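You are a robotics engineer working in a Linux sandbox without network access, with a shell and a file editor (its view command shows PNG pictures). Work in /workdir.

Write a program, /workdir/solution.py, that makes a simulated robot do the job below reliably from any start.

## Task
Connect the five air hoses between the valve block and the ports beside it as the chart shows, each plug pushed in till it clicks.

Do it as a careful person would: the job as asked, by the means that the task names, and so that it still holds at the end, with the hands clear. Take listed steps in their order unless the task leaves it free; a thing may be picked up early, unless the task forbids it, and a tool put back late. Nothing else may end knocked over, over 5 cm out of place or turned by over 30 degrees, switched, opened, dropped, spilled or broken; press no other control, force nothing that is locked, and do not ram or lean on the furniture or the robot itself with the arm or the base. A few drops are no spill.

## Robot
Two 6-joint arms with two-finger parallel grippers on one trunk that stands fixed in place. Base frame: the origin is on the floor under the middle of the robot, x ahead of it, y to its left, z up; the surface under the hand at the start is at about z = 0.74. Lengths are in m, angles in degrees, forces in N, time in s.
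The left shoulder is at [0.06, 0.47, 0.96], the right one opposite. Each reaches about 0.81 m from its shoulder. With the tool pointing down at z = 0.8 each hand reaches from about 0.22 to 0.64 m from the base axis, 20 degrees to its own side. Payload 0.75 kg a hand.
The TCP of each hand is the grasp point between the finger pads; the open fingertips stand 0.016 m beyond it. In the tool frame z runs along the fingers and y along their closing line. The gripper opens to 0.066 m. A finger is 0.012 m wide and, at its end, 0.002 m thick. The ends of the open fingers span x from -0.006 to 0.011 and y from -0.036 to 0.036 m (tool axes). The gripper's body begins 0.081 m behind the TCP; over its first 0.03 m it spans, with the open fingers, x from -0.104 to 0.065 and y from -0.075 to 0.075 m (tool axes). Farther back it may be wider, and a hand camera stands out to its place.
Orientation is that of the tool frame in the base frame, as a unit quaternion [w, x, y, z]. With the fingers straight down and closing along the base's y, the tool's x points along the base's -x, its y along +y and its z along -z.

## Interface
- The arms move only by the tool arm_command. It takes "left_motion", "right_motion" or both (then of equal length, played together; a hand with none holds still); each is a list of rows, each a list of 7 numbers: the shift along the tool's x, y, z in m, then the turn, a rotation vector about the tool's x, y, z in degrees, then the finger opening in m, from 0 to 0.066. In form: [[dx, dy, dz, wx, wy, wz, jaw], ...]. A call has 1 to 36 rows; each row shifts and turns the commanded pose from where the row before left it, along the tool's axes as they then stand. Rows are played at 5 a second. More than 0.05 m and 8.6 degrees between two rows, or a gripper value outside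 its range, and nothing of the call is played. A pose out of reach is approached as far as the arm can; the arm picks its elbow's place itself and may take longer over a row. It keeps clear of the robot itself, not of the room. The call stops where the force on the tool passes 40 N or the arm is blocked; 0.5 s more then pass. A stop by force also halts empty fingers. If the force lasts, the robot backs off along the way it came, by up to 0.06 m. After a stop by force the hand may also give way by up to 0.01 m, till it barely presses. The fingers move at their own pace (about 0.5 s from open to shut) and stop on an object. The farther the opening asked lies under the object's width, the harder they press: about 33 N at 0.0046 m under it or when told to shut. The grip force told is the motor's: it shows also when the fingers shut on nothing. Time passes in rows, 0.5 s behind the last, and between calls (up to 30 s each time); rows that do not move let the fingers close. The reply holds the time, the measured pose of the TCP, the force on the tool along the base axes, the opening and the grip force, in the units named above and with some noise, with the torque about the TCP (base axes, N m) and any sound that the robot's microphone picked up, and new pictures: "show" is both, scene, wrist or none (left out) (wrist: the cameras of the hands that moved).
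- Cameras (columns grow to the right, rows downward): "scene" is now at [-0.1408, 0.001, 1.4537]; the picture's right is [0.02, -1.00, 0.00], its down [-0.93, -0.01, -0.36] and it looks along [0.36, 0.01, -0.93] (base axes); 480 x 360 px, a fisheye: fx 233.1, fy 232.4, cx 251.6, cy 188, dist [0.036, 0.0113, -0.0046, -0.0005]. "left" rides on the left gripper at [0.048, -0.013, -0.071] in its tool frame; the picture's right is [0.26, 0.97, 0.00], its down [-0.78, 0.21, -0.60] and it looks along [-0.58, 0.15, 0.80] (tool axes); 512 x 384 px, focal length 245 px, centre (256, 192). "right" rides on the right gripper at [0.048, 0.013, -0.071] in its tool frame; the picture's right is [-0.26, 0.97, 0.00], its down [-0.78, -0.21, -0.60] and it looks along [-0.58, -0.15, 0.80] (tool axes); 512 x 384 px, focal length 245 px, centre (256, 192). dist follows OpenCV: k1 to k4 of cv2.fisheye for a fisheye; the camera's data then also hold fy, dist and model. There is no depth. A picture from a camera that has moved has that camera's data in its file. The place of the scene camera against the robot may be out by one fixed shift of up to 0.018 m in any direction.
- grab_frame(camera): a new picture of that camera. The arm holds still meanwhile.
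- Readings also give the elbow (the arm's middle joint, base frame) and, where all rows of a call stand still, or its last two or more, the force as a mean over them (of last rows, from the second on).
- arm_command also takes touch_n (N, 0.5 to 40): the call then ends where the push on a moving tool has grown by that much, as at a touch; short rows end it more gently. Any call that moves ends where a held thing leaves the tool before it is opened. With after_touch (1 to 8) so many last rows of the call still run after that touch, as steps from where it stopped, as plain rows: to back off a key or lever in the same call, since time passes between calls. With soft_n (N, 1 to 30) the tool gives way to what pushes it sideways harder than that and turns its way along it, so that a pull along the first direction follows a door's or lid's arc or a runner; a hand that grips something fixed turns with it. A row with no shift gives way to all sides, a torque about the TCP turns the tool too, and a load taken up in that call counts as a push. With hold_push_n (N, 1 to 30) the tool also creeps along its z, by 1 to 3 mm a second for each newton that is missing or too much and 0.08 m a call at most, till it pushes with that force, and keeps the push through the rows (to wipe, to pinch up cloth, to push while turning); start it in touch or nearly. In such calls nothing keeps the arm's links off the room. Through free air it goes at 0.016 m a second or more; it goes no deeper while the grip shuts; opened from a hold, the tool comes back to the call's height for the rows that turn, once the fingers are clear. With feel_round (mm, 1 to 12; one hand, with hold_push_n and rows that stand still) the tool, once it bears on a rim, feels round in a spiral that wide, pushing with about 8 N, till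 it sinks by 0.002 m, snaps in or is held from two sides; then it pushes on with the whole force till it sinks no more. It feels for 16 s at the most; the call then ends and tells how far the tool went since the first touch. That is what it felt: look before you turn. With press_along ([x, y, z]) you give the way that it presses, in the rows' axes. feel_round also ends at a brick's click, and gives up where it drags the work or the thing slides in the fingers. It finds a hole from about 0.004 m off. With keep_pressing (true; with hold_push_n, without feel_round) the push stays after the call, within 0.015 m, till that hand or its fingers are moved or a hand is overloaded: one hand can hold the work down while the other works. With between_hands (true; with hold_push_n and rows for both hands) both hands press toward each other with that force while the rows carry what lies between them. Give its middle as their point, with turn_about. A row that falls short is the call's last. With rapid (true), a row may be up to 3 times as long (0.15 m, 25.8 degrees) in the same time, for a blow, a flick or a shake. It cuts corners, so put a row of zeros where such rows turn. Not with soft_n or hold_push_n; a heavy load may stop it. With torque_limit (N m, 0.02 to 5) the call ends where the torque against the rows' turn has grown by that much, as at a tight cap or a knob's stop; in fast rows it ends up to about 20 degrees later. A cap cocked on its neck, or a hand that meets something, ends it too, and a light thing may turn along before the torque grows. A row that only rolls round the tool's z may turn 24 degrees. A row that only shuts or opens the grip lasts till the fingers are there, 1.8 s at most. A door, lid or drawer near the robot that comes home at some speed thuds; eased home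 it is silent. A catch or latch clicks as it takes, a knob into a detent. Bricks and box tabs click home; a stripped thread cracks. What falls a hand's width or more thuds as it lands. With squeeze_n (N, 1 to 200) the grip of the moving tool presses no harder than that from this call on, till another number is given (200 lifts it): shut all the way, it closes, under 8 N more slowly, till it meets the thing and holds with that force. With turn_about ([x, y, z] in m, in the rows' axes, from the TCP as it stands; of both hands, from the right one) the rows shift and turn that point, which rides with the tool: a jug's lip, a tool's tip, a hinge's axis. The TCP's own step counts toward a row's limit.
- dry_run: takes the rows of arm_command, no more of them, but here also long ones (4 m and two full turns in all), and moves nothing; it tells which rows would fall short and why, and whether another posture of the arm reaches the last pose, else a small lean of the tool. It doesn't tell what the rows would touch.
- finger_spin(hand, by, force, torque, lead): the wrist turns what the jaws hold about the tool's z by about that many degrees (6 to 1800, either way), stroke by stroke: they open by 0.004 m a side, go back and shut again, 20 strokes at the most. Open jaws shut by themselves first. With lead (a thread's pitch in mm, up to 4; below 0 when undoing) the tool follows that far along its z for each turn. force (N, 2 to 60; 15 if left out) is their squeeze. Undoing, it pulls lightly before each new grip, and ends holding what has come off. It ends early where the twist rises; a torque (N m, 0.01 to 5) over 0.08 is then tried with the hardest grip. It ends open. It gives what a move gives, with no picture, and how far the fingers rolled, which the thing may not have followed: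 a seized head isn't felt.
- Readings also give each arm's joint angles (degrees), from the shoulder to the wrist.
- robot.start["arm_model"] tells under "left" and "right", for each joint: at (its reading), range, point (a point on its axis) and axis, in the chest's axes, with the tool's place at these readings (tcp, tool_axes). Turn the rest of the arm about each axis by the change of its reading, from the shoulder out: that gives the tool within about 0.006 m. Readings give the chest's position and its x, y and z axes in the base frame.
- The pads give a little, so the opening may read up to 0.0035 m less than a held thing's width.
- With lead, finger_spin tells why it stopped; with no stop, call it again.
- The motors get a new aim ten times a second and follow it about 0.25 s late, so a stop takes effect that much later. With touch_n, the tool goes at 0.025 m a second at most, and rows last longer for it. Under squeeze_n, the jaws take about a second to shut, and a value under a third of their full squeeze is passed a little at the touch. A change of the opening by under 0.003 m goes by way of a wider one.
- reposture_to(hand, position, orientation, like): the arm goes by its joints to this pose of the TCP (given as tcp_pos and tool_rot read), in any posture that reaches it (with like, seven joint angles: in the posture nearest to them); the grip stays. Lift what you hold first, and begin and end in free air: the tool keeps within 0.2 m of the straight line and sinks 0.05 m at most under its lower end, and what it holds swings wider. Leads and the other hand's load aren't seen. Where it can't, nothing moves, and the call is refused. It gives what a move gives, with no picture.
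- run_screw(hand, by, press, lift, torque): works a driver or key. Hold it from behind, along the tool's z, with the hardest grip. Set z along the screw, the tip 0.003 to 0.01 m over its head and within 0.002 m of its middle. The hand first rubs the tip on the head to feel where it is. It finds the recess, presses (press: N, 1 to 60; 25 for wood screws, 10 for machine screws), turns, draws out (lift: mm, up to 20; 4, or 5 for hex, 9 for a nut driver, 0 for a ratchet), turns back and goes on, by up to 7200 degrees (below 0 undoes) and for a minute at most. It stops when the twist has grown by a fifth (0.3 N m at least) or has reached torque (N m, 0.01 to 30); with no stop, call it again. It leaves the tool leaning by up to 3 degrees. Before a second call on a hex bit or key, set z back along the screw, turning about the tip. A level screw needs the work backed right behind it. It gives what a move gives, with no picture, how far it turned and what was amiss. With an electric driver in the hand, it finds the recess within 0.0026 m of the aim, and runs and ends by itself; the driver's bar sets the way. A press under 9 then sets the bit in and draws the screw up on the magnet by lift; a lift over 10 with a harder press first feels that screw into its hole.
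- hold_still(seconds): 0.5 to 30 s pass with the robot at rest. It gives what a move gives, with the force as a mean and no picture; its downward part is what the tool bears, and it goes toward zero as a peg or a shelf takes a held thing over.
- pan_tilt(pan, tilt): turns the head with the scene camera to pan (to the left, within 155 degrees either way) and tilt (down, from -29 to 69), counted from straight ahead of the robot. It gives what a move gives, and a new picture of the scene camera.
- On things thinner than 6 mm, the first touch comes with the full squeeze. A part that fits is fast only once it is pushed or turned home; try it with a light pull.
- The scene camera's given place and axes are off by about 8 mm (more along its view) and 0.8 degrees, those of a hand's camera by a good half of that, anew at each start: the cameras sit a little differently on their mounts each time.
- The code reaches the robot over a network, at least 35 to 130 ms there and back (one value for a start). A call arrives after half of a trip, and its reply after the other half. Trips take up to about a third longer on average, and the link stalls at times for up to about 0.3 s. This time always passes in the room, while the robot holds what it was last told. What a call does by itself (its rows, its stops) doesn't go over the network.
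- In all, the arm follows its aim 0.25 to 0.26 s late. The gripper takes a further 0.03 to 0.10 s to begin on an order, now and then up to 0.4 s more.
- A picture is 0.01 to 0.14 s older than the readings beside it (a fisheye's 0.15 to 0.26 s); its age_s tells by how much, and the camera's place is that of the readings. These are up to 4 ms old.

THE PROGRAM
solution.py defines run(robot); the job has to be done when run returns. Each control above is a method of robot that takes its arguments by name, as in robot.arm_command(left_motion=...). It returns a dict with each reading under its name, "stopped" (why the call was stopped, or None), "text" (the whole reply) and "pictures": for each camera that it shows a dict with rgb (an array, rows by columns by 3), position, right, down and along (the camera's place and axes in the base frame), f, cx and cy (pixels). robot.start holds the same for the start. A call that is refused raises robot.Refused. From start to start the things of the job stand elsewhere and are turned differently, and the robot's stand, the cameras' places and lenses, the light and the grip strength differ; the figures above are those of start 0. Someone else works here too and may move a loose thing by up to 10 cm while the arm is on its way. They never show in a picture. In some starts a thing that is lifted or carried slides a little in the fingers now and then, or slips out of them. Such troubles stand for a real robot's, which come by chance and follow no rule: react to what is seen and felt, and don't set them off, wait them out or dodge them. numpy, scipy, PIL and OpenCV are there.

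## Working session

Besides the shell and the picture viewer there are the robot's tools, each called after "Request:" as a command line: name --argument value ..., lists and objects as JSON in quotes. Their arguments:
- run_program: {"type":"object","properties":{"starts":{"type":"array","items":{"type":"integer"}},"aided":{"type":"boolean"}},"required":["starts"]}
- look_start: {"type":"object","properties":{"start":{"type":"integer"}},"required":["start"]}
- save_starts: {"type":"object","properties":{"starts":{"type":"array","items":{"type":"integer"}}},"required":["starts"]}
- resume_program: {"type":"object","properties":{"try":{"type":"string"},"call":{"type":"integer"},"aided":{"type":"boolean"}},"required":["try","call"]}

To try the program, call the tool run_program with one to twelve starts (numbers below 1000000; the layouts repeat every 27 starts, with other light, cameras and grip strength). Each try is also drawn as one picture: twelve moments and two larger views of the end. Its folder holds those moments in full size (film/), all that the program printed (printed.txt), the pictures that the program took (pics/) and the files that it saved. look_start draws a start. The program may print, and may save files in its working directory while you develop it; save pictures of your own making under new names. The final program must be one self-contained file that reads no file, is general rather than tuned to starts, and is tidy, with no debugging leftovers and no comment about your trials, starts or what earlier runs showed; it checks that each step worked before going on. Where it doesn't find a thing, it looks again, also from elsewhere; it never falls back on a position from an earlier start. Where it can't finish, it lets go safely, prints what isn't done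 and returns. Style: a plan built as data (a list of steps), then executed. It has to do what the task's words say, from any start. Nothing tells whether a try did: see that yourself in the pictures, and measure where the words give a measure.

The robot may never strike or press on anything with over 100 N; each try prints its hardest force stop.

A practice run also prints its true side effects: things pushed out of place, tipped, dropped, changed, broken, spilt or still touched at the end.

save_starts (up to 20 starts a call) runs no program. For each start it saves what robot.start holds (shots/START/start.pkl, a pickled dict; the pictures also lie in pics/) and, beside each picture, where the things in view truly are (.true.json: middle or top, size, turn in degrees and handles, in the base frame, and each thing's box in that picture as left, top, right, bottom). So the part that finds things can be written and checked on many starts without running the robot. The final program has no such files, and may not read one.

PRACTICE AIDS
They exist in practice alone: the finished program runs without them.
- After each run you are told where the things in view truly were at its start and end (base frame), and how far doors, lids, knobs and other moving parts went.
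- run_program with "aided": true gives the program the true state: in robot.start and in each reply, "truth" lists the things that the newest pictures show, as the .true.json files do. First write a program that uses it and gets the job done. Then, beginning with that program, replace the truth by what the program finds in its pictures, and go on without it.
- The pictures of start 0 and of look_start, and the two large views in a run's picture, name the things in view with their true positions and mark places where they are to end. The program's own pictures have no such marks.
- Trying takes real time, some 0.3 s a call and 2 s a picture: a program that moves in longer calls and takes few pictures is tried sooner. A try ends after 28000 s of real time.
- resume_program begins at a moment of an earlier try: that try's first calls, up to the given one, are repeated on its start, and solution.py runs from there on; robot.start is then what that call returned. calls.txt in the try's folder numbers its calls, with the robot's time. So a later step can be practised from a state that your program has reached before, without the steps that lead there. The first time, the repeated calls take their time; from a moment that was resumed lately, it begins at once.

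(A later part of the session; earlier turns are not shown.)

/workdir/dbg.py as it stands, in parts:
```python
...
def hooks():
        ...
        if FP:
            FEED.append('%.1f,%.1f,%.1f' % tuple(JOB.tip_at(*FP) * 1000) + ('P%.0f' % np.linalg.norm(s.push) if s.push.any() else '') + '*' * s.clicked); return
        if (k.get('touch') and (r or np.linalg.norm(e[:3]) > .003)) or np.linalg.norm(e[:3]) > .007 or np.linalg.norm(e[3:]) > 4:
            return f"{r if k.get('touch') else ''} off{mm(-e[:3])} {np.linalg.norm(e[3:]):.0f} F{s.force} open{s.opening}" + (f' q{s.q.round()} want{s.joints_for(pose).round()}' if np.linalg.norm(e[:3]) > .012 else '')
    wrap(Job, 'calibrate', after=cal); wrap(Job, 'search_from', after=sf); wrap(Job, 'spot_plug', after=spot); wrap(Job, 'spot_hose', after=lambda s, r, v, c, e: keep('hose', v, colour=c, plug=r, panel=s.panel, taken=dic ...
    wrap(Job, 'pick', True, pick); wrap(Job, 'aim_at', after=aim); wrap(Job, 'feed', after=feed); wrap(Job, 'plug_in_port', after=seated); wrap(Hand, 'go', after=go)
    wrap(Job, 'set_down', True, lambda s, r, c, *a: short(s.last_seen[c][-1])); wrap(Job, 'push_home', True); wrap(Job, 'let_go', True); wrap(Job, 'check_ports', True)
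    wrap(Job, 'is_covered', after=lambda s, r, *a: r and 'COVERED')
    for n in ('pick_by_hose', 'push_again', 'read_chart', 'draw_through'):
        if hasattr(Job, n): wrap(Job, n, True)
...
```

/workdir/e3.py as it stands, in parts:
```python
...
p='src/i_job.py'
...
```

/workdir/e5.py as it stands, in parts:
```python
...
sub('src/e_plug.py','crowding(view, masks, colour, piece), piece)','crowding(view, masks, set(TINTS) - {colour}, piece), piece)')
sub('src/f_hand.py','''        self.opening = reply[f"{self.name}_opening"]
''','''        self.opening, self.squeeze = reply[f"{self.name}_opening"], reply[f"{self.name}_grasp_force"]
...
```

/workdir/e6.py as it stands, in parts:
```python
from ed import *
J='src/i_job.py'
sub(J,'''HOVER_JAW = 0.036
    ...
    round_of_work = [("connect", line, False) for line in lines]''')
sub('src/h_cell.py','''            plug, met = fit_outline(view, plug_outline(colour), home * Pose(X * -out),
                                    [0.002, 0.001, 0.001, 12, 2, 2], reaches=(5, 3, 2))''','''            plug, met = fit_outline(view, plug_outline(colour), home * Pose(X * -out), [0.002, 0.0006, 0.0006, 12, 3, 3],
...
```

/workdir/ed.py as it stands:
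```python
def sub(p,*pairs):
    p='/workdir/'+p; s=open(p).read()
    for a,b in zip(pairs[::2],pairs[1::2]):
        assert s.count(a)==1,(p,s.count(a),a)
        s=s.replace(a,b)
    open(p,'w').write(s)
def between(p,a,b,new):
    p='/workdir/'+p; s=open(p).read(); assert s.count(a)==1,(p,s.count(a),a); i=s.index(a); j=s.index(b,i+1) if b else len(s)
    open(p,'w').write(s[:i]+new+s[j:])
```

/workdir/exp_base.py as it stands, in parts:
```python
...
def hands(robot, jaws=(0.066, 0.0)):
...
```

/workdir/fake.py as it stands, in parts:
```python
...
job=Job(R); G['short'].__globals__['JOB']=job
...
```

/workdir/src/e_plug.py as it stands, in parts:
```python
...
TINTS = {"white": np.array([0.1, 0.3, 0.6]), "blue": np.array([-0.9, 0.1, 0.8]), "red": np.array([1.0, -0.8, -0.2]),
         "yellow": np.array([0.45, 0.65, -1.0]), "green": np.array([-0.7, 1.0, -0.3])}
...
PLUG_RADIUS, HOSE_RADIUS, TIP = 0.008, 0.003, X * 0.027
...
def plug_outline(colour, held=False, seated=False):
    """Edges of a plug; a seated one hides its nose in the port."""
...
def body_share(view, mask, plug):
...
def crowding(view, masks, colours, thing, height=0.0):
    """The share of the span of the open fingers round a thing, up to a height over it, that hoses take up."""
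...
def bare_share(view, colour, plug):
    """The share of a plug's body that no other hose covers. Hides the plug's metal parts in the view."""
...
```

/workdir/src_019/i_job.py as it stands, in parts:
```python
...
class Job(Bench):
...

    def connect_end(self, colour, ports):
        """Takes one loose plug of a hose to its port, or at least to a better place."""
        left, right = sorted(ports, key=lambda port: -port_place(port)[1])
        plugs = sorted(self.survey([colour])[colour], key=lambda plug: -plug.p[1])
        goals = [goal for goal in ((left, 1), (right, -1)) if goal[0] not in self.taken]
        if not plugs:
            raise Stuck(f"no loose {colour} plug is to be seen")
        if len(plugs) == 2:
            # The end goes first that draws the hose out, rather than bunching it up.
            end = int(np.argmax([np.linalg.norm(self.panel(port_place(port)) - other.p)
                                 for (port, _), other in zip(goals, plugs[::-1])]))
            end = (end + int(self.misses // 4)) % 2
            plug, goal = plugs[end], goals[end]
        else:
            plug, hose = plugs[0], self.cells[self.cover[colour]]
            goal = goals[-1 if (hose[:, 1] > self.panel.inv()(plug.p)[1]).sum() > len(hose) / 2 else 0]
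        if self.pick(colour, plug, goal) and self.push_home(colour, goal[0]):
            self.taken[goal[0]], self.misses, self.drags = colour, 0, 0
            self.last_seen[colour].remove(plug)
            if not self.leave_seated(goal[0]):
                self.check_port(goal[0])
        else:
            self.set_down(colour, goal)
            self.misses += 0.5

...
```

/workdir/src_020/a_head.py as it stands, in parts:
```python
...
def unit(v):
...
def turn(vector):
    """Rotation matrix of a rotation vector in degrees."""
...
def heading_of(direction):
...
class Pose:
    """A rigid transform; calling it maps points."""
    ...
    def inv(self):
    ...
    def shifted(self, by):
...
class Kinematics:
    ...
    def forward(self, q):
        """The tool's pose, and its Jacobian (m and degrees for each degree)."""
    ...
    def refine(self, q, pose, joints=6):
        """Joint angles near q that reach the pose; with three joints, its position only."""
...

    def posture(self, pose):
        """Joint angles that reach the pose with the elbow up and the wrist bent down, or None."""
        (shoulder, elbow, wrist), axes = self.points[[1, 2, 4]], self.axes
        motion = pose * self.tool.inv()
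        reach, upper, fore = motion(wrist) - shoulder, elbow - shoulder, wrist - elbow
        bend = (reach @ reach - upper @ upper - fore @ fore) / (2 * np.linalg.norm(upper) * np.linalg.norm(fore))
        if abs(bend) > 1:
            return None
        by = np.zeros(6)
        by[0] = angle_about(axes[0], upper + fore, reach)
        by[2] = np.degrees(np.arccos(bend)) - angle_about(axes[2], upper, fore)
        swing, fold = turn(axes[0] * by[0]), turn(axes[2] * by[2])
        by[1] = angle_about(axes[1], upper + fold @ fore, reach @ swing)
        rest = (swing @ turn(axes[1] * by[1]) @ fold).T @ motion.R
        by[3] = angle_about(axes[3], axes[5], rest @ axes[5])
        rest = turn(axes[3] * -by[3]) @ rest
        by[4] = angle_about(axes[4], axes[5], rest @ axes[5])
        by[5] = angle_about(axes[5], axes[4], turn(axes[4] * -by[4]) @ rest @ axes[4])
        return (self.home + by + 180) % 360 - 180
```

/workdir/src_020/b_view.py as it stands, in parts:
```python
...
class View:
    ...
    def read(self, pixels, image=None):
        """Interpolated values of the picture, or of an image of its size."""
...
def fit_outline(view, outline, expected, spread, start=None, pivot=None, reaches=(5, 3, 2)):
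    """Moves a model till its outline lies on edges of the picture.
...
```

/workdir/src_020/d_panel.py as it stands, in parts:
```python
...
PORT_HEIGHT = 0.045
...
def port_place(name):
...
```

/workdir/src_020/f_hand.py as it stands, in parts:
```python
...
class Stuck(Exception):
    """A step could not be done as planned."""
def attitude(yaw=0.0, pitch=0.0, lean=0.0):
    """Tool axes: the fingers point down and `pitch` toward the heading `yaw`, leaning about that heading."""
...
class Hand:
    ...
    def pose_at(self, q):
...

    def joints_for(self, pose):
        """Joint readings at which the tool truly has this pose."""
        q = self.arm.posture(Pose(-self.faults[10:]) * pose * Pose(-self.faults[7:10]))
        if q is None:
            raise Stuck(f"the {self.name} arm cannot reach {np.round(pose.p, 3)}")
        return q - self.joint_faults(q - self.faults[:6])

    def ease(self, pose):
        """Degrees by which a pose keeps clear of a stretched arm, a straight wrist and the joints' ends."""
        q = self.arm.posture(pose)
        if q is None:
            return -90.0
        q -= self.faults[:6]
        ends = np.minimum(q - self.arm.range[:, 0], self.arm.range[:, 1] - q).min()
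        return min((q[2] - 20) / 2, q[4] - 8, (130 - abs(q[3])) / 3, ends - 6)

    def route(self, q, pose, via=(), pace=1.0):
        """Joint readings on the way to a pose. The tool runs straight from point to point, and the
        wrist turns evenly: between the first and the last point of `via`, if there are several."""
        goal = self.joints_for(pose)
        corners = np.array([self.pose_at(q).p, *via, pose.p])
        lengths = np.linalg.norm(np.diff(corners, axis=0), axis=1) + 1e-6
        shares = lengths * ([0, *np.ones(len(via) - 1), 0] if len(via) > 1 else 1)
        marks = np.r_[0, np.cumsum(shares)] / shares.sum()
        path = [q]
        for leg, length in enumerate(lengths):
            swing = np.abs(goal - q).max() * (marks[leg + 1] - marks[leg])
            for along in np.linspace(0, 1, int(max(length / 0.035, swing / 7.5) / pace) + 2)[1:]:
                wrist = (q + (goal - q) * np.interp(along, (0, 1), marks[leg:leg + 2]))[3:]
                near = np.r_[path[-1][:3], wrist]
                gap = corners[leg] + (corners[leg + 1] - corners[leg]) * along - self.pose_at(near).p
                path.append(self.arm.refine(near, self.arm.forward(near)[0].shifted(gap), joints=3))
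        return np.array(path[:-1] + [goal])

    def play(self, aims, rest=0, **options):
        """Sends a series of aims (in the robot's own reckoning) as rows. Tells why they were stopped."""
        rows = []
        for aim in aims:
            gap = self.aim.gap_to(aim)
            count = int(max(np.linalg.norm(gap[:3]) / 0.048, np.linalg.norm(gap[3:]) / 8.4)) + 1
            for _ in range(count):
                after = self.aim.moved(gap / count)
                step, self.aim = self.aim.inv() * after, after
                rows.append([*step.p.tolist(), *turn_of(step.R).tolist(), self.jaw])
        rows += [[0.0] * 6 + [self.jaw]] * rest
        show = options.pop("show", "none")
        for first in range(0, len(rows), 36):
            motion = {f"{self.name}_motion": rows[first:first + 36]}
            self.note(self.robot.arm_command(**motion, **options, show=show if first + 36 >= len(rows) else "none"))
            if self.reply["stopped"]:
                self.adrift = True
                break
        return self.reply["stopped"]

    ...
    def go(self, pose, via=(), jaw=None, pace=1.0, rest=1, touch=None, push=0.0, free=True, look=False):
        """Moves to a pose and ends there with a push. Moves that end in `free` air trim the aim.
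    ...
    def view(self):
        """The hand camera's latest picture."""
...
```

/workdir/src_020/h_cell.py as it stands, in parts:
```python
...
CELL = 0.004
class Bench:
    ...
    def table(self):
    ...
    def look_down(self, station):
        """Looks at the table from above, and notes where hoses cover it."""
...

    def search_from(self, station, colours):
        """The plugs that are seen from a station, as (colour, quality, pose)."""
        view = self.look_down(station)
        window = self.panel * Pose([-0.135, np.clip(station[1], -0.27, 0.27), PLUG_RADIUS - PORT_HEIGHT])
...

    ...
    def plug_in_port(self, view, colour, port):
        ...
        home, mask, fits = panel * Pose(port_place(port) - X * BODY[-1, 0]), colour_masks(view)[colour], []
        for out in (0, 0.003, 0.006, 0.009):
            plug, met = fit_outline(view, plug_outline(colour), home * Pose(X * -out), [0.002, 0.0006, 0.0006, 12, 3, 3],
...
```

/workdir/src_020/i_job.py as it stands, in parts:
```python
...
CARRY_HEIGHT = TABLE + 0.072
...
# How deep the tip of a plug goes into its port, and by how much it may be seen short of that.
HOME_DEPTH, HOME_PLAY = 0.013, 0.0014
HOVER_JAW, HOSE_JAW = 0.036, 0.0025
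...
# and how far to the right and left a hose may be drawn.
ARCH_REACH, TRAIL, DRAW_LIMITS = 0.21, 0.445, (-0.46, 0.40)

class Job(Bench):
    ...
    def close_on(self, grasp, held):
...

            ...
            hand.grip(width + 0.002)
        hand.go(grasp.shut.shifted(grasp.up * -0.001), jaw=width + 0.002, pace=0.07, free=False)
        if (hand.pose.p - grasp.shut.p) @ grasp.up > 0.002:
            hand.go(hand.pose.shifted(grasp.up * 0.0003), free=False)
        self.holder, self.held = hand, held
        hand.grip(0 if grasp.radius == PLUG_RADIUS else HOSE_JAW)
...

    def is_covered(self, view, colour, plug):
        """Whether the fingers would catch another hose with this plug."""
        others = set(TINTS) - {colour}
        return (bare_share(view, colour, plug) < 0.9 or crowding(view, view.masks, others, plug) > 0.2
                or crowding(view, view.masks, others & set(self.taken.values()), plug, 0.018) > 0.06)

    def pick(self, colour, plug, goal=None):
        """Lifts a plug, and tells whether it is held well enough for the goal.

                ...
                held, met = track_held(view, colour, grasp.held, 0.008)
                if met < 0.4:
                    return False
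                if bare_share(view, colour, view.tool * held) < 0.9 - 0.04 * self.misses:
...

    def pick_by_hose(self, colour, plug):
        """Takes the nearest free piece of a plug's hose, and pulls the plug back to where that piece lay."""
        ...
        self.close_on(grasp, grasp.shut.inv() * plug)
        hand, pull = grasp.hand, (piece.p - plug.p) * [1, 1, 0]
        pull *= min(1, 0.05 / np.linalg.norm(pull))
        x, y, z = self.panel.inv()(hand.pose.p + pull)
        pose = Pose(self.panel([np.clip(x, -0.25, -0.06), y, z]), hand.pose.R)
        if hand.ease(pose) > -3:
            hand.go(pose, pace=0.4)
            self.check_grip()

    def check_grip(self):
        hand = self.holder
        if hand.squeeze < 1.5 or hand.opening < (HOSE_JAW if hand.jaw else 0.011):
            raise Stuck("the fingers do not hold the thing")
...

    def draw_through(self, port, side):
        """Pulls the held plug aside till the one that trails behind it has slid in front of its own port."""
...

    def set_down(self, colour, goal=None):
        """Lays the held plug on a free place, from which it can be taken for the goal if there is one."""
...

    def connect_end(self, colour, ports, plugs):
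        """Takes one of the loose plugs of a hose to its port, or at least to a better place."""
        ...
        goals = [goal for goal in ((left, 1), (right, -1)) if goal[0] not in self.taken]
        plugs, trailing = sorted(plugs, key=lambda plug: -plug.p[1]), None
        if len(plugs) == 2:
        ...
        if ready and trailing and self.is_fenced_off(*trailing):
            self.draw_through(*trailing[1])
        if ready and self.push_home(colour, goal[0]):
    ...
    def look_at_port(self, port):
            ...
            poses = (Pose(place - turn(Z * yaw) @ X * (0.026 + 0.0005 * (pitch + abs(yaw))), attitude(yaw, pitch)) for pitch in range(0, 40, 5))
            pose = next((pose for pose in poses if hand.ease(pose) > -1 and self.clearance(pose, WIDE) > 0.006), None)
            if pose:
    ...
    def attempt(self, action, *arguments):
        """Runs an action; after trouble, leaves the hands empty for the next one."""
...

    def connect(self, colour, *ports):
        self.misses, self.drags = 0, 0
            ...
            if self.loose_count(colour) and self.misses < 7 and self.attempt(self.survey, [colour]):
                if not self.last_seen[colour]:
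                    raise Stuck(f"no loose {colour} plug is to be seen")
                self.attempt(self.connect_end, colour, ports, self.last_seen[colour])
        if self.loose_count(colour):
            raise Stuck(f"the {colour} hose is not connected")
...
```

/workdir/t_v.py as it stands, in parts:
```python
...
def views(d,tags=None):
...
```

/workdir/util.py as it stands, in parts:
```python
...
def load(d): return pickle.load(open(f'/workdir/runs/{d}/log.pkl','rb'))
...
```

```bash
cd /workdir && python - <<'E'
from ed import *
# 1. reach
sub('src/f_hand.py',
'''    def joints_for(self, pose):
        """Joint readings at which the tool truly has this pose."""
        q = self.arm.posture(Pose(-self.faults[10:]) * pose * Pose(-self.faults[7:10]))
''','''    def posture(self, pose):
        return self.arm.posture(pose.shifted(-self.faults[10:] - pose.R @ self.faults[7:10]))

    def joints_for(self, pose):
        """Joint readings at which the tool truly has this pose."""
        q = self.posture(pose)
''',
'''        q = self.arm.posture(pose)
        if q is None:
            return -90.0''','''        q = self.posture(pose)
        if q is None:
            return -90.0''',
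'''    def route(self, q, pose''','''    def toward(self, near, place):
        """Joint readings with the wrist of `near` that bring the tool to a place, or as close as the arm reaches."""
        target = self.arm.forward(near)[0].shifted(place - self.pose_at(near).p)
        inward = unit((self.arm.points[1] - place) * [1, 1, 0])
        for short in np.arange(0, 0.1, 0.005):
            q = self.arm.refine(near, target.shifted(inward * short), joints=3)
            if q[2] > 16 and q[1] < self.arm.range[1, 1] - 2:
                break
        return q

    def route(self, q, pose''',
'''                near = np.r_[path[-1][:3], wrist]
                gap = corners[leg] + (corners[leg + 1] - corners[leg]) * along - self.pose_at(near).p
                path.append(self.arm.refine(near, self.arm.forward(near)[0].shifted(gap), joints=3))
''','''                place = corners[leg] + (corners[leg + 1] - corners[leg]) * along
                path.append(self.toward(np.r_[path[-1][:3], wrist], place))
''',
'''            if self.reply["stopped"]:
                self.adrift = True
                break
        return self.reply["stopped"]''','''            if self.reply["stopped"] or "out of reach" in self.reply["text"]:
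                self.adrift = True
                return self.reply["stopped"] or "sent out of reach"
        return None''')
# 6. seated plugs
between('src/h_cell.py','        for out in (0, 0.003, 0.006, 0.009):',None,'''        for start in np.arange(0, 0.011, 0.002):
            plug, met = fit_outline(view, plug_outline(colour, seated=True), home * Pose(X * -start),
                                    [0.003, 0.0006, 0.0006, 12, 3, 3], pivot=home * Pose(X * 0.018), reaches=(3, 2, 2))
            out = -home.inv()(plug.p)[0]
            if met > 0.3 and body_share(view, mask, plug) > 0.2:
                fits.append((met - 4 * abs(out), out))
        return (panel, max(fits)[1]) if fits else None
''')
sub('src/h_cell.py','''    def search_from(self''','''    def cell_of(self, places):
        index = np.rint((np.asarray(places) - self.cells[0, 0])[..., :2] / CELL).astype(int)
        return tuple(np.clip(index, 0, np.array(self.cells.shape[:2]) - 1).T)

    def space_from(self, colours):
        """For each cell of the table, its distance from these hoses."""
        covered = np.any([self.cover[colour] & (colour in colours) for colour in TINTS], 0)
        return ndi.distance_transform_edt(~covered) * CELL if covered.any() else np.ones(covered.shape)

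    def hose_end(self, colour, start):
        """Follows a hose over the table from a place to its far end. Tells how a plug would lie there, or None."""
        labels, count = ndi.label(ndi.binary_dilation(self.cover[colour], iterations=4))
        if not count:
            return None
        rest = labels == np.bincount(labels[labels > 0]).argmax()
        gaps = np.linalg.norm(self.cells - start, axis=2) + 9 * ~rest
        front = gaps == gaps.min()
        while front.any():
            end, rest = self.cells[front][0], rest & ~front
            front = ndi.binary_dilation(front, np.ones((3, 3))) & rest
        hose = self.cells[self.cover[colour]]
        tip, behind = (hose[np.linalg.norm(hose - end, axis=1) < within].mean(0) for within in (0.03, 0.08))
        return self.panel * Pose(tip, turn(Z * heading_of(tip - behind)))

    def search_from(self''')
sub('src/i_job.py','HOME_DEPTH, HOME_PLAY = 0.013, 0.0014','HOME_DEPTH, HOME_PLAY = 0.013, 0.0012',
'0.21, 0.445, (-0.46, 0.40)','0.21, 0.50, (-0.52, 0.42)',
'''        hand.go(grasp.shut.shifted(grasp.up * -0.001), jaw=width + 0.002, pace=0.07, free=False)
        if (hand.pose.p - grasp.shut.p) @ grasp.up > 0.002:
            hand.go(hand.pose.shifted(grasp.up * 0.0003), free=False)
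''','''        push = Z * (0 if grasp.radius == PLUG_RADIUS else -3)
        hand.go(grasp.shut.shifted(grasp.up * -0.001), jaw=width + 0.002, pace=0.07, push=push, free=False)
        if (hand.pose.p - grasp.shut.p) @ grasp.up > 0.002:
            hand.go(hand.pose.shifted(grasp.up * 0.0003), push=push, free=False)
''',
'''        others = set(TINTS) - {colour}
        return (bare_share(view, colour, plug) < 0.9 or crowding(view, view.masks, others, plug) > 0.2
                or crowding(view, view.masks, others & set(self.taken.values()), plug, 0.018) > 0.06)
''','''        others = set(TINTS) - {colour}
        if bare_share(view, colour, plug) < 0.9 or crowding(view, view.masks, others, plug) > 0.22:
            return True
        arch = min(0.4 * (self.panel.inv()(plug.p)[0] + 0.16), 0.018)
        return arch > 0.004 and crowding(view, view.masks, others & set(self.taken.values()), plug, arch) > 0.06
''',
'''                if met < 0.4:
                    return False''','''                if met < 0.33:
                    return False''',
'''        hand, pull = grasp.hand, (piece.p - plug.p) * [1, 1, 0]
        pull *= min(1, 0.05 / np.linalg.norm(pull))
        x, y, z = self.panel.inv()(hand.pose.p + pull)
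        pose = Pose(self.panel([np.clip(x, -0.25, -0.06), y, z]), hand.pose.R)
''','''        hand, pull = grasp.hand, (piece.p - plug.p) * [1, 1, 0]
        way = self.panel.inv()(hand.pose.p + np.linspace(0, pull * min(1, 0.05 / np.linalg.norm(pull)), 11))
        space = self.space_from(set(self.taken.values()) - {colour})[self.cell_of(way)]
        x, y, z = way[np.minimum.accumulate(space) >= min(space[0], 0.008)][-1]
        pose = Pose(self.panel([np.clip(x, -0.25, -0.06), y, z]), hand.pose.R)
''',
'''        if hand.squeeze < 1.5 or hand.opening < (HOSE_JAW if hand.jaw else 0.011):''',
'''        if hand.squeeze < 1 or (hand.opening < 0.011 and not hand.jaw):''',
'''            self.draw_through(*trailing[1])''','''            self.draw_through(*trailing)''',
'''                if not self.last_seen[colour]:
                    raise Stuck(f"no loose {colour} plug is to be seen")
                self.attempt(self.connect_end, colour, ports, self.last_seen[colour])
''','''                self.attempt(self.connect_end if self.last_seen[colour] else self.bring_out, colour, ports)
''',
'''    def connect_end(self, colour, ports, plugs):''','''    def connect_end(self, colour, ports):''',
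'''        plugs, trailing = sorted(plugs, key=lambda plug: -plug.p[1]), None''','''        plugs, trailing = sorted(self.last_seen[colour], key=lambda plug: -plug.p[1]), None''',
'''    def connect(self, colour, *ports):''','''    def bring_out(self, colour, ports):
        """Draws a plug that cannot be seen into the open by its hose."""
        plug = self.hose_end(colour, port_place(max(ports, key=self.taken.__contains__)))
        if plug is None:
            raise Stuck(f"the {colour} hose is not to be seen")
        self.pick_by_hose(colour, plug)
        self.set_down(colour)
        self.misses += 1

    def connect(self, colour, *ports):''',
'if hand.ease(pose) > -1 and self.clearance','if hand.ease(pose) > 0 and self.clearance')
between('src/i_job.py','    def draw_through(self','    def set_down','''    def draw_through(self, trailing, goal):
        """Pulls the held plug aside till the one that trails behind it has slid in front of its own port.

        That one is steered inside or outside the line on which the connected hoses come down on the table."""
        hand, (port, side), x = self.holder, goal, self.panel.inv()(trailing.p)[0]
        x = np.clip(x + 2.5 * ((-0.10 if x > -0.155 else -0.225) - x), -0.25, -0.08)
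        wanted = port_place(port)[1] - side * TRAIL
        for y in np.arange(np.clip(wanted, *DRAW_LIMITS), self.panel.inv()(hand.pose.p)[1], side * 0.02):
            height = CARRY_HEIGHT + 0.015 + min(1.5 * abs(y - wanted), 0.085)
            pose = Pose([*self.panel([x, y, 0])[:2], height], hand.pose.R)
            if hand.ease(pose) > 0 and abs(hand.joints_for(pose)[5] - hand.q[5]) < 120:
                hand.go(pose, [[*hand.pose.p[:2], CARRY_HEIGHT]], pace=0.5)
                return self.check_grip()

    def free_places(self, colour, plug):
        """Poses for a plug on the open table, the least crowded and nearest first.

        A plug that hangs on its hose is best not pushed ahead, nor dragged across a connected hose."""
        here, dragged = self.panel.inv() * plug, self.holder.jaw > 0
        space, lanes = (self.space_from(set(colours) - {colour}) for colours in (TINTS, self.taken.values()))
        anchors = [port_place(port) - X * 0.06 for port, taken in self.taken.items() if taken == colour]
        heading, fingers, options = heading_of(here.R[:, 0]), self.held.inv().p, []
        for x, y, swing in product(np.arange(-0.22, -0.09, 0.012), np.arange(-0.36, 0.34, 0.02), (0, 45, 90)):
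            pose = Pose([x, y, PLUG_RADIUS - PORT_HEIGHT], turn(Z * (heading - np.sign(heading) * swing)))
            if swing > abs(heading) or any(np.linalg.norm(pose.p - anchor) > 0.36 for anchor in anchors):
                continue
            room = space[self.cell_of(pose(np.outer([-0.025, -0.01, 0.005, 0.02], X)))]
            cost = 200 * np.maximum(0, 0.028 - room).mean() + swing / 30 + np.abs(pose.p - here.p) @ [8, 15, 0]
            if dragged:
                way = self.cell_of(np.linspace(here(fingers), pose(fingers), 24)[2:])
                cost += 4 * (here.inv()(pose.p)[0] > 0.02) + 2.5 * (lanes[way].min() < CELL)
            options.append((cost, self.panel * pose))
        return [pose for _, pose in sorted(options, key=lambda option: option[0])]

''')
sub('dbg.py',"'read_chart', 'draw_through')","'read_chart', 'draw_through', 'bring_out')")
E
sh mk.sh; python - <<'E'
import json,glob,numpy as np,collections
R=collections.defaultdict(list)
for d in sorted(glob.glob('/workdir/shots/*')):
    fs=glob.glob(d+'/pics/*scene*.true.json')
    if not fs: continue
    T=json.load(open(fs[0])); T=T if isinstance(T,list) else T.get('things',T)
    vb=[t for t in T if 'valve' in t['name']]
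    if not vb: continue
    c=np.array(vb[0].get('centre') or vb[0].get('top'))
    for t in T:
        if 'hose' in t['name']: continue
        R[t['name']].append(np.r_[np.array(t.get('centre') or t.get('top'))-c*[1,1,0],t.get('size',[0,0,0])])
for k,v in R.items():
    v=np.array(v); print(k,len(v),v[:,:3].min(0).round(2),v[:,:3].max(0).round(2),v[0,3:].round(2))
E
```

```text
(no output)
```

```bash
cd /workdir && ls shots/4 shots/4/pics; python - <<'E'
import json,glob
f=glob.glob('/workdir/shots/4/**/*scene*true.json',recursive=True)[0]
T=json.load(open(f)); print(type(T)); 
T=T if isinstance(T,list) else list(T.values())[0]
print([t['name'] for t in T]); print(T[0])
E
```

```text
shots/4:
pics
start.pkl

shots/4/pics:
000_left.json
000_left.png
000_left.true.json
000_right.json
000_right.png
000_right.true.json
000_scene.json
000_scene.png
000_scene.true.json
<class 'dict'>Traceback (most recent call last):
  File "<stdin>", line 5, in <module>
TypeError: 'float' object is not iterable
```

```bash
cd /workdir && python - <<'E'
import json,glob,numpy as np,collections
R=collections.defaultdict(list)
for d in sorted(glob.glob('/workdir/shots/*')):
    fs=glob.glob(d+'/pics/*scene*.true.json')
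    if not fs: continue
    T=json.load(open(fs[0])); T=[v for v in T.values() if isinstance(v,list) and v and isinstance(v[0],dict)][0]
    vb=[t for t in T if 'block' in t['name'] or 'plate' in t['name'] or 'manifold' in t['name']]
    if not vb: print([t['name'] for t in T if 'hose' not in t['name']]); break
    c=np.array(vb[0].get('centre') or vb[0].get('top'))
    for t in T:
        if 'hose' in t['name']: continue
        R[t['name']].append(np.r_[np.array(t.get('centre') or t.get('top'))-c*[1,1,0],t.get('size',[0,0,0])])
for k,v in R.items():
    v=np.array(v); print(k,len(v),v[:,:3].min(0).round(2),v[:,:3].max(0).round(2),v[0,3:].round(2))
E
cat runs/020_start13/printed.txt | head -30 | cut -c1-200; ls runs/020_start13 runs/020_start13/film
```

```text
[]
runs/020_start13:
calls.txt
film
film.png
log.pkl
out.txt
pics
printed.txt
solution.py
views.pkl

runs/020_start13/film:
00_0s.png
01_38s.png
02_90s.png
03_129s.png
04_186s.png
05_271s.png
06_375s.png
07_525s.png
08_736s.png
09_863s.png
10_1013s.png
11_1170s.png
```

```bash
cd /workdir && python - <<'E'
import glob,numpy as np,collections
from util import *
R=collections.defaultdict(list)
for d in sorted(glob.glob('runs/020_*'))[:10]:
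    L=load(d[5:]); seen={}
    for n,k,r in L:
        for t in r.get('truth') or []:
            seen[t['name']]=t
    ys=[t['centre'] for t in L[-3][2]['truth'] if 0]
    import re
    p=np.array(re.search(r'left n\d+ panel \[(.*?)\]',open(d+'/out.txt').read())[1].split(),float)
    for k,t in seen.items():
        if 'hose' not in k: R[k].append(np.r_[np.array(t.get('centre') or t.get('top'))-p*[1,1,0],t.get('size',[0,0,0])])
for k,v in R.items():
    v=np.array(v); print(k,len(v),v[:,:3].min(0).round(2),v[:,:3].max(0).round(2),v[0,3:].round(2))
E
```

```text
red-banded pack 10 [-0.21 -0.56  0.76] [-0.19 -0.55  0.76] [0.05 0.05 0.17]
five-cup stack 10 [0.01 0.65 0.77] [0.02 0.66 0.77] [0.05 0.05 0.07]
air line chart 10 [ 0.21 -0.13  0.92] [0.26 0.09 0.92] [0.42 0.19 0.36]
blue-banded pack 10 [-0.12 -0.56  0.76] [-0.11 -0.55  0.76] [0.05 0.05 0.17]
yellow-banded pack 10 [-0.04 -0.56  0.76] [-0.02 -0.55  0.76] [0.05 0.05 0.17]
stiff clear sleeve 7 [0.13 0.61 0.82] [0.14 0.62 0.82] [0.06 0.06 0.16]
green-banded pack 6 [ 0.05 -0.56  0.76] [ 0.06 -0.55  0.76] [0.05 0.05 0.17]
```

View /workdir/runs/020_start13/film.png

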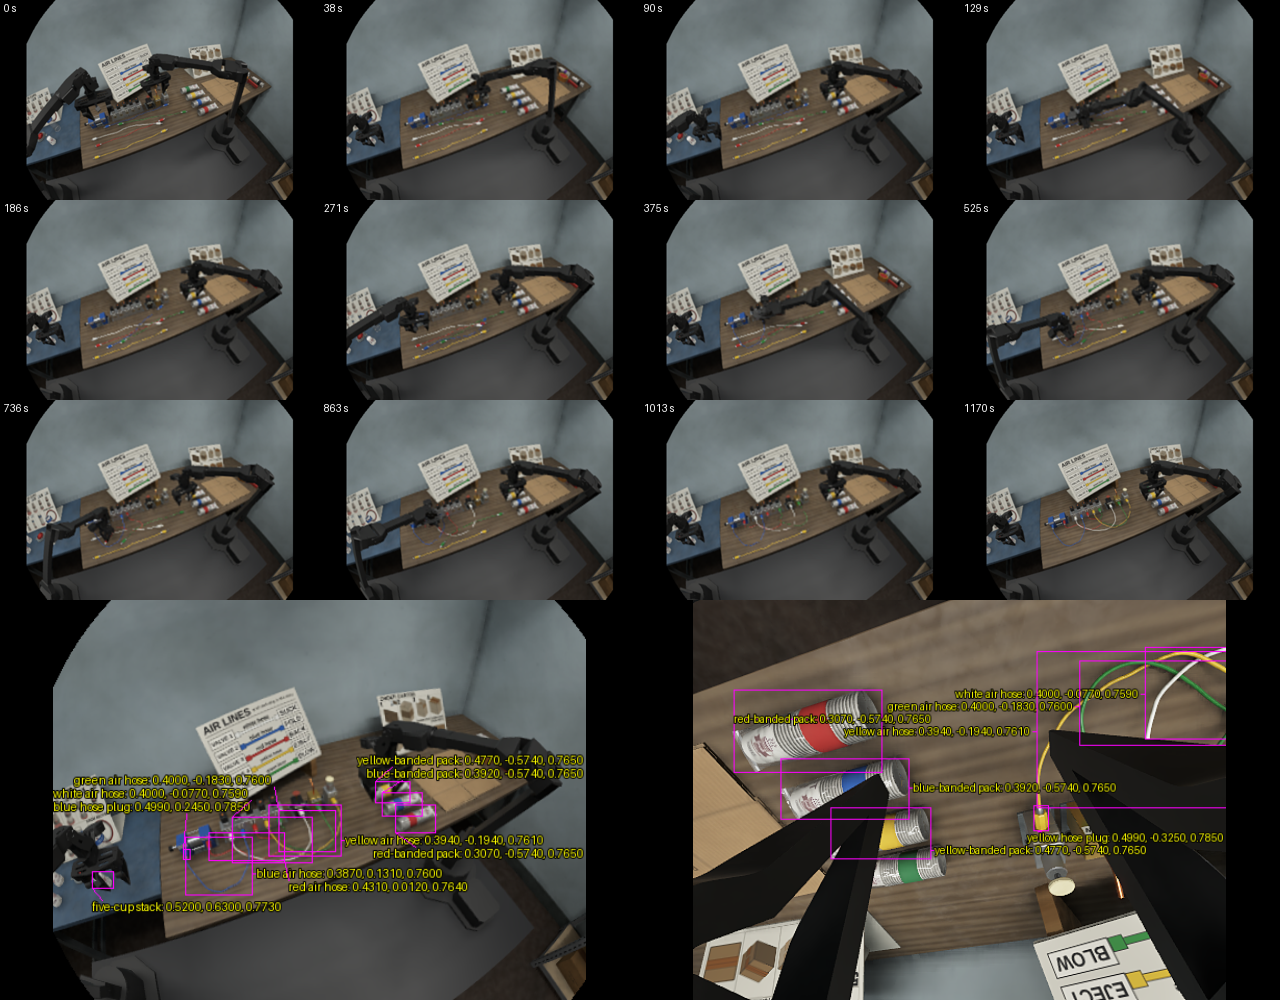

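```bash
cd /workdir && python - <<'E'
from ed import *
sub('src/i_job.py','(-0.52, 0.42)','(-0.45, 0.40)','min(1.5 * abs(y - wanted), 0.085)','min(abs(y - wanted), 0.11)')
E
sh mk.sh; cat > t_smoke.py <<'E'
exec(open('fake.py').read().split("if __name__")[0])
import t_v
job.panel=None
V=[v for v in t_v.views('020_start22',['survey'])]
print([(v.call,len(v.taken)) for v in V][-45:])
import cv2
ims=[]
for upto in (30,250,430,470):
    for v in [v for v in V if v.call<upto][-8:]:
        job.panel=Pose(v.panel.p,v.panel.R); job.taken=v.taken; v.masks=None
        job.travel=lambda *a,**k:v
        job.look_down(v.station)
    for c,port in (('white','1'),('green','BLOW'),('yellow','4'),('red','3')):
        t=time.time(); print(upto,c,short(job.hose_end(c,port_place(port))),round(time.time()-t,2),end=' | ')
    print(job.taken)
job.holder=job.hands[0]; job.holder.jaw=.0025; job.held=Pose([-.04,0,0.008],attitude().T)
t=time.time(); print(short(job.free_places('green',job.panel*Pose([-.17,.05,-.037],turn(Z*90)))[:3]),time.time()-t)
h=job.hands[1]; q=h.joints_for(h.rest); print(h.route(q,Pose([.48,-.03,.835],attitude(5,0)),[h.rest.p,[.48,-.03,.91]]).round()[-7:])
E
python t_smoke.py
```

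```text
[(404, 7), (405, 7), (408, 7), (410, 7), (411, 7), (413, 7), (414, 7), (415, 7), (416, 7), (417, 7), (419, 7), (420, 7), (421, 7), (423, 7), (424, 7), (425, 7), (427, 7), (428, 7), (429, 7), (431, 7), (433, 7), (451, 7), (453, 7), (467, 7), (469, 7), (496, 8), (497, 8), (541, 9), (542, 9), (544, 9), (545, 9), (546, 9), (547, 9), (548, 9), (549, 9), (551, 9), (552, 9), (553, 9), (555, 9), (556, 9), (557, 9), (559, 9), (560, 9), (561, 9), (582, 9)]
30 white <-27 31 4.0 h-103 t0> 0.01 | 30 green <-91 236 4.0 h90 t0> 0.01 | 30 yellow <-235 323 4.0 h87 t0> 0.02 | 30 red <-37 158 4.0 h-90 t0> 0.01 | {}
250 white <-105 -371 4.0 h-100 t0> 0.03 | 250 green <-100 44 4.0 h-102 t0> 0.02 | 250 yellow <-234 312 4.0 h94 t0> 0.02 | 250 red <-124 216 4.0 h38 t0> 0.02 | {'FOLD': 'blue', '2': 'blue', '3': 'red'}
430 white <-4 -194 4.0 h-57 t0> 0.02 | 430 green <-145 57 4.0 h84 t0> 0.02 | 430 yellow <-231 319 4.0 h85 t0> 0.02 | 430 red <-21 188 4.0 h25 t0> 0.02 | {'FOLD': 'blue', '2': 'blue', '3': 'red', 'BACK': 'red', '1': 'white', 'SUCK': 'white', 'BLOW': 'green'}
470 white <-21 -175 4.0 h-21 t0> 0.02 | 470 green <-139 59 4.0 h61 t0> 0.02 | 470 yellow <-220 311 4.0 h93 t0> 0.03 | 470 red <-38 179 4.0 h25 t0> 0.02 | {'FOLD': 'blue', '2': 'blue', '3': 'red', 'BACK': 'red', '1': 'white', 'SUCK': 'white', 'BLOW': 'green'}
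(<-220 20 8.0 h90 t0> <-220 0 8.0 h90 t0> <-220 40 8.0 h90 t0>) 0.07596445083618164Traceback (most recent call last):
  File "/workdir/t_smoke.py", line 18, in <module>
    h=job.hands[1]; q=h.joints_for(h.rest); print(h.route(q,Pose([.48,-.03,.835],attitude(5,0)),[h.rest.p,[.48,-.03,.91]]).round()[-7:])
                                                  ~~~~~~~^^^^^^^^^^^^^^^^^^^^^^^^^^^^^^^^^^^^^^^^^^^^^^^^^^^^^^^^^^^^^^^^^
  File "/workdir/solution.py", line 714, in route
    goal = self.joints_for(pose)
  File "/workdir/solution.py", line 689, in joints_for
    raise Stuck(f"the {self.name} arm cannot reach {np.round(pose.p, 3)}")
<run_path>.Stuck: the right arm cannot reach [ 0.48  -0.03   0.835]
```

```bash
cd /workdir && python - <<'E'
exec(open('fake.py').read().split("if __name__")[0])
h=job.hands[1]; q=h.joints_for(h.rest); P=h.route(q,Pose([.47,-.045,.835],attitude(5,0)),[h.rest.p,[.47,-.045,.91]]); print(np.c_[P.round(),[h.pose_at(q).p for q in P]][-7:])
E
```

```text
[[43.     35.     64.      0.     83.     36.      0.4308 -0.1223  0.9262]
 [44.     40.     56.      0.     84.     38.      0.4438 -0.0965  0.9208]
 [45.     45.     47.      0.     85.     39.      0.4569 -0.0708  0.9154]
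 [46.     51.     37.      0.     86.     41.      0.47   -0.045   0.91  ]
 [46.     54.     36.      0.     86.     41.      0.47   -0.045   0.885 ]
 [46.     58.     35.      0.     86.     41.      0.47   -0.045   0.86  ]
 [46.     61.     33.      0.     86.     41.      0.47   -0.045   0.835 ]]
```

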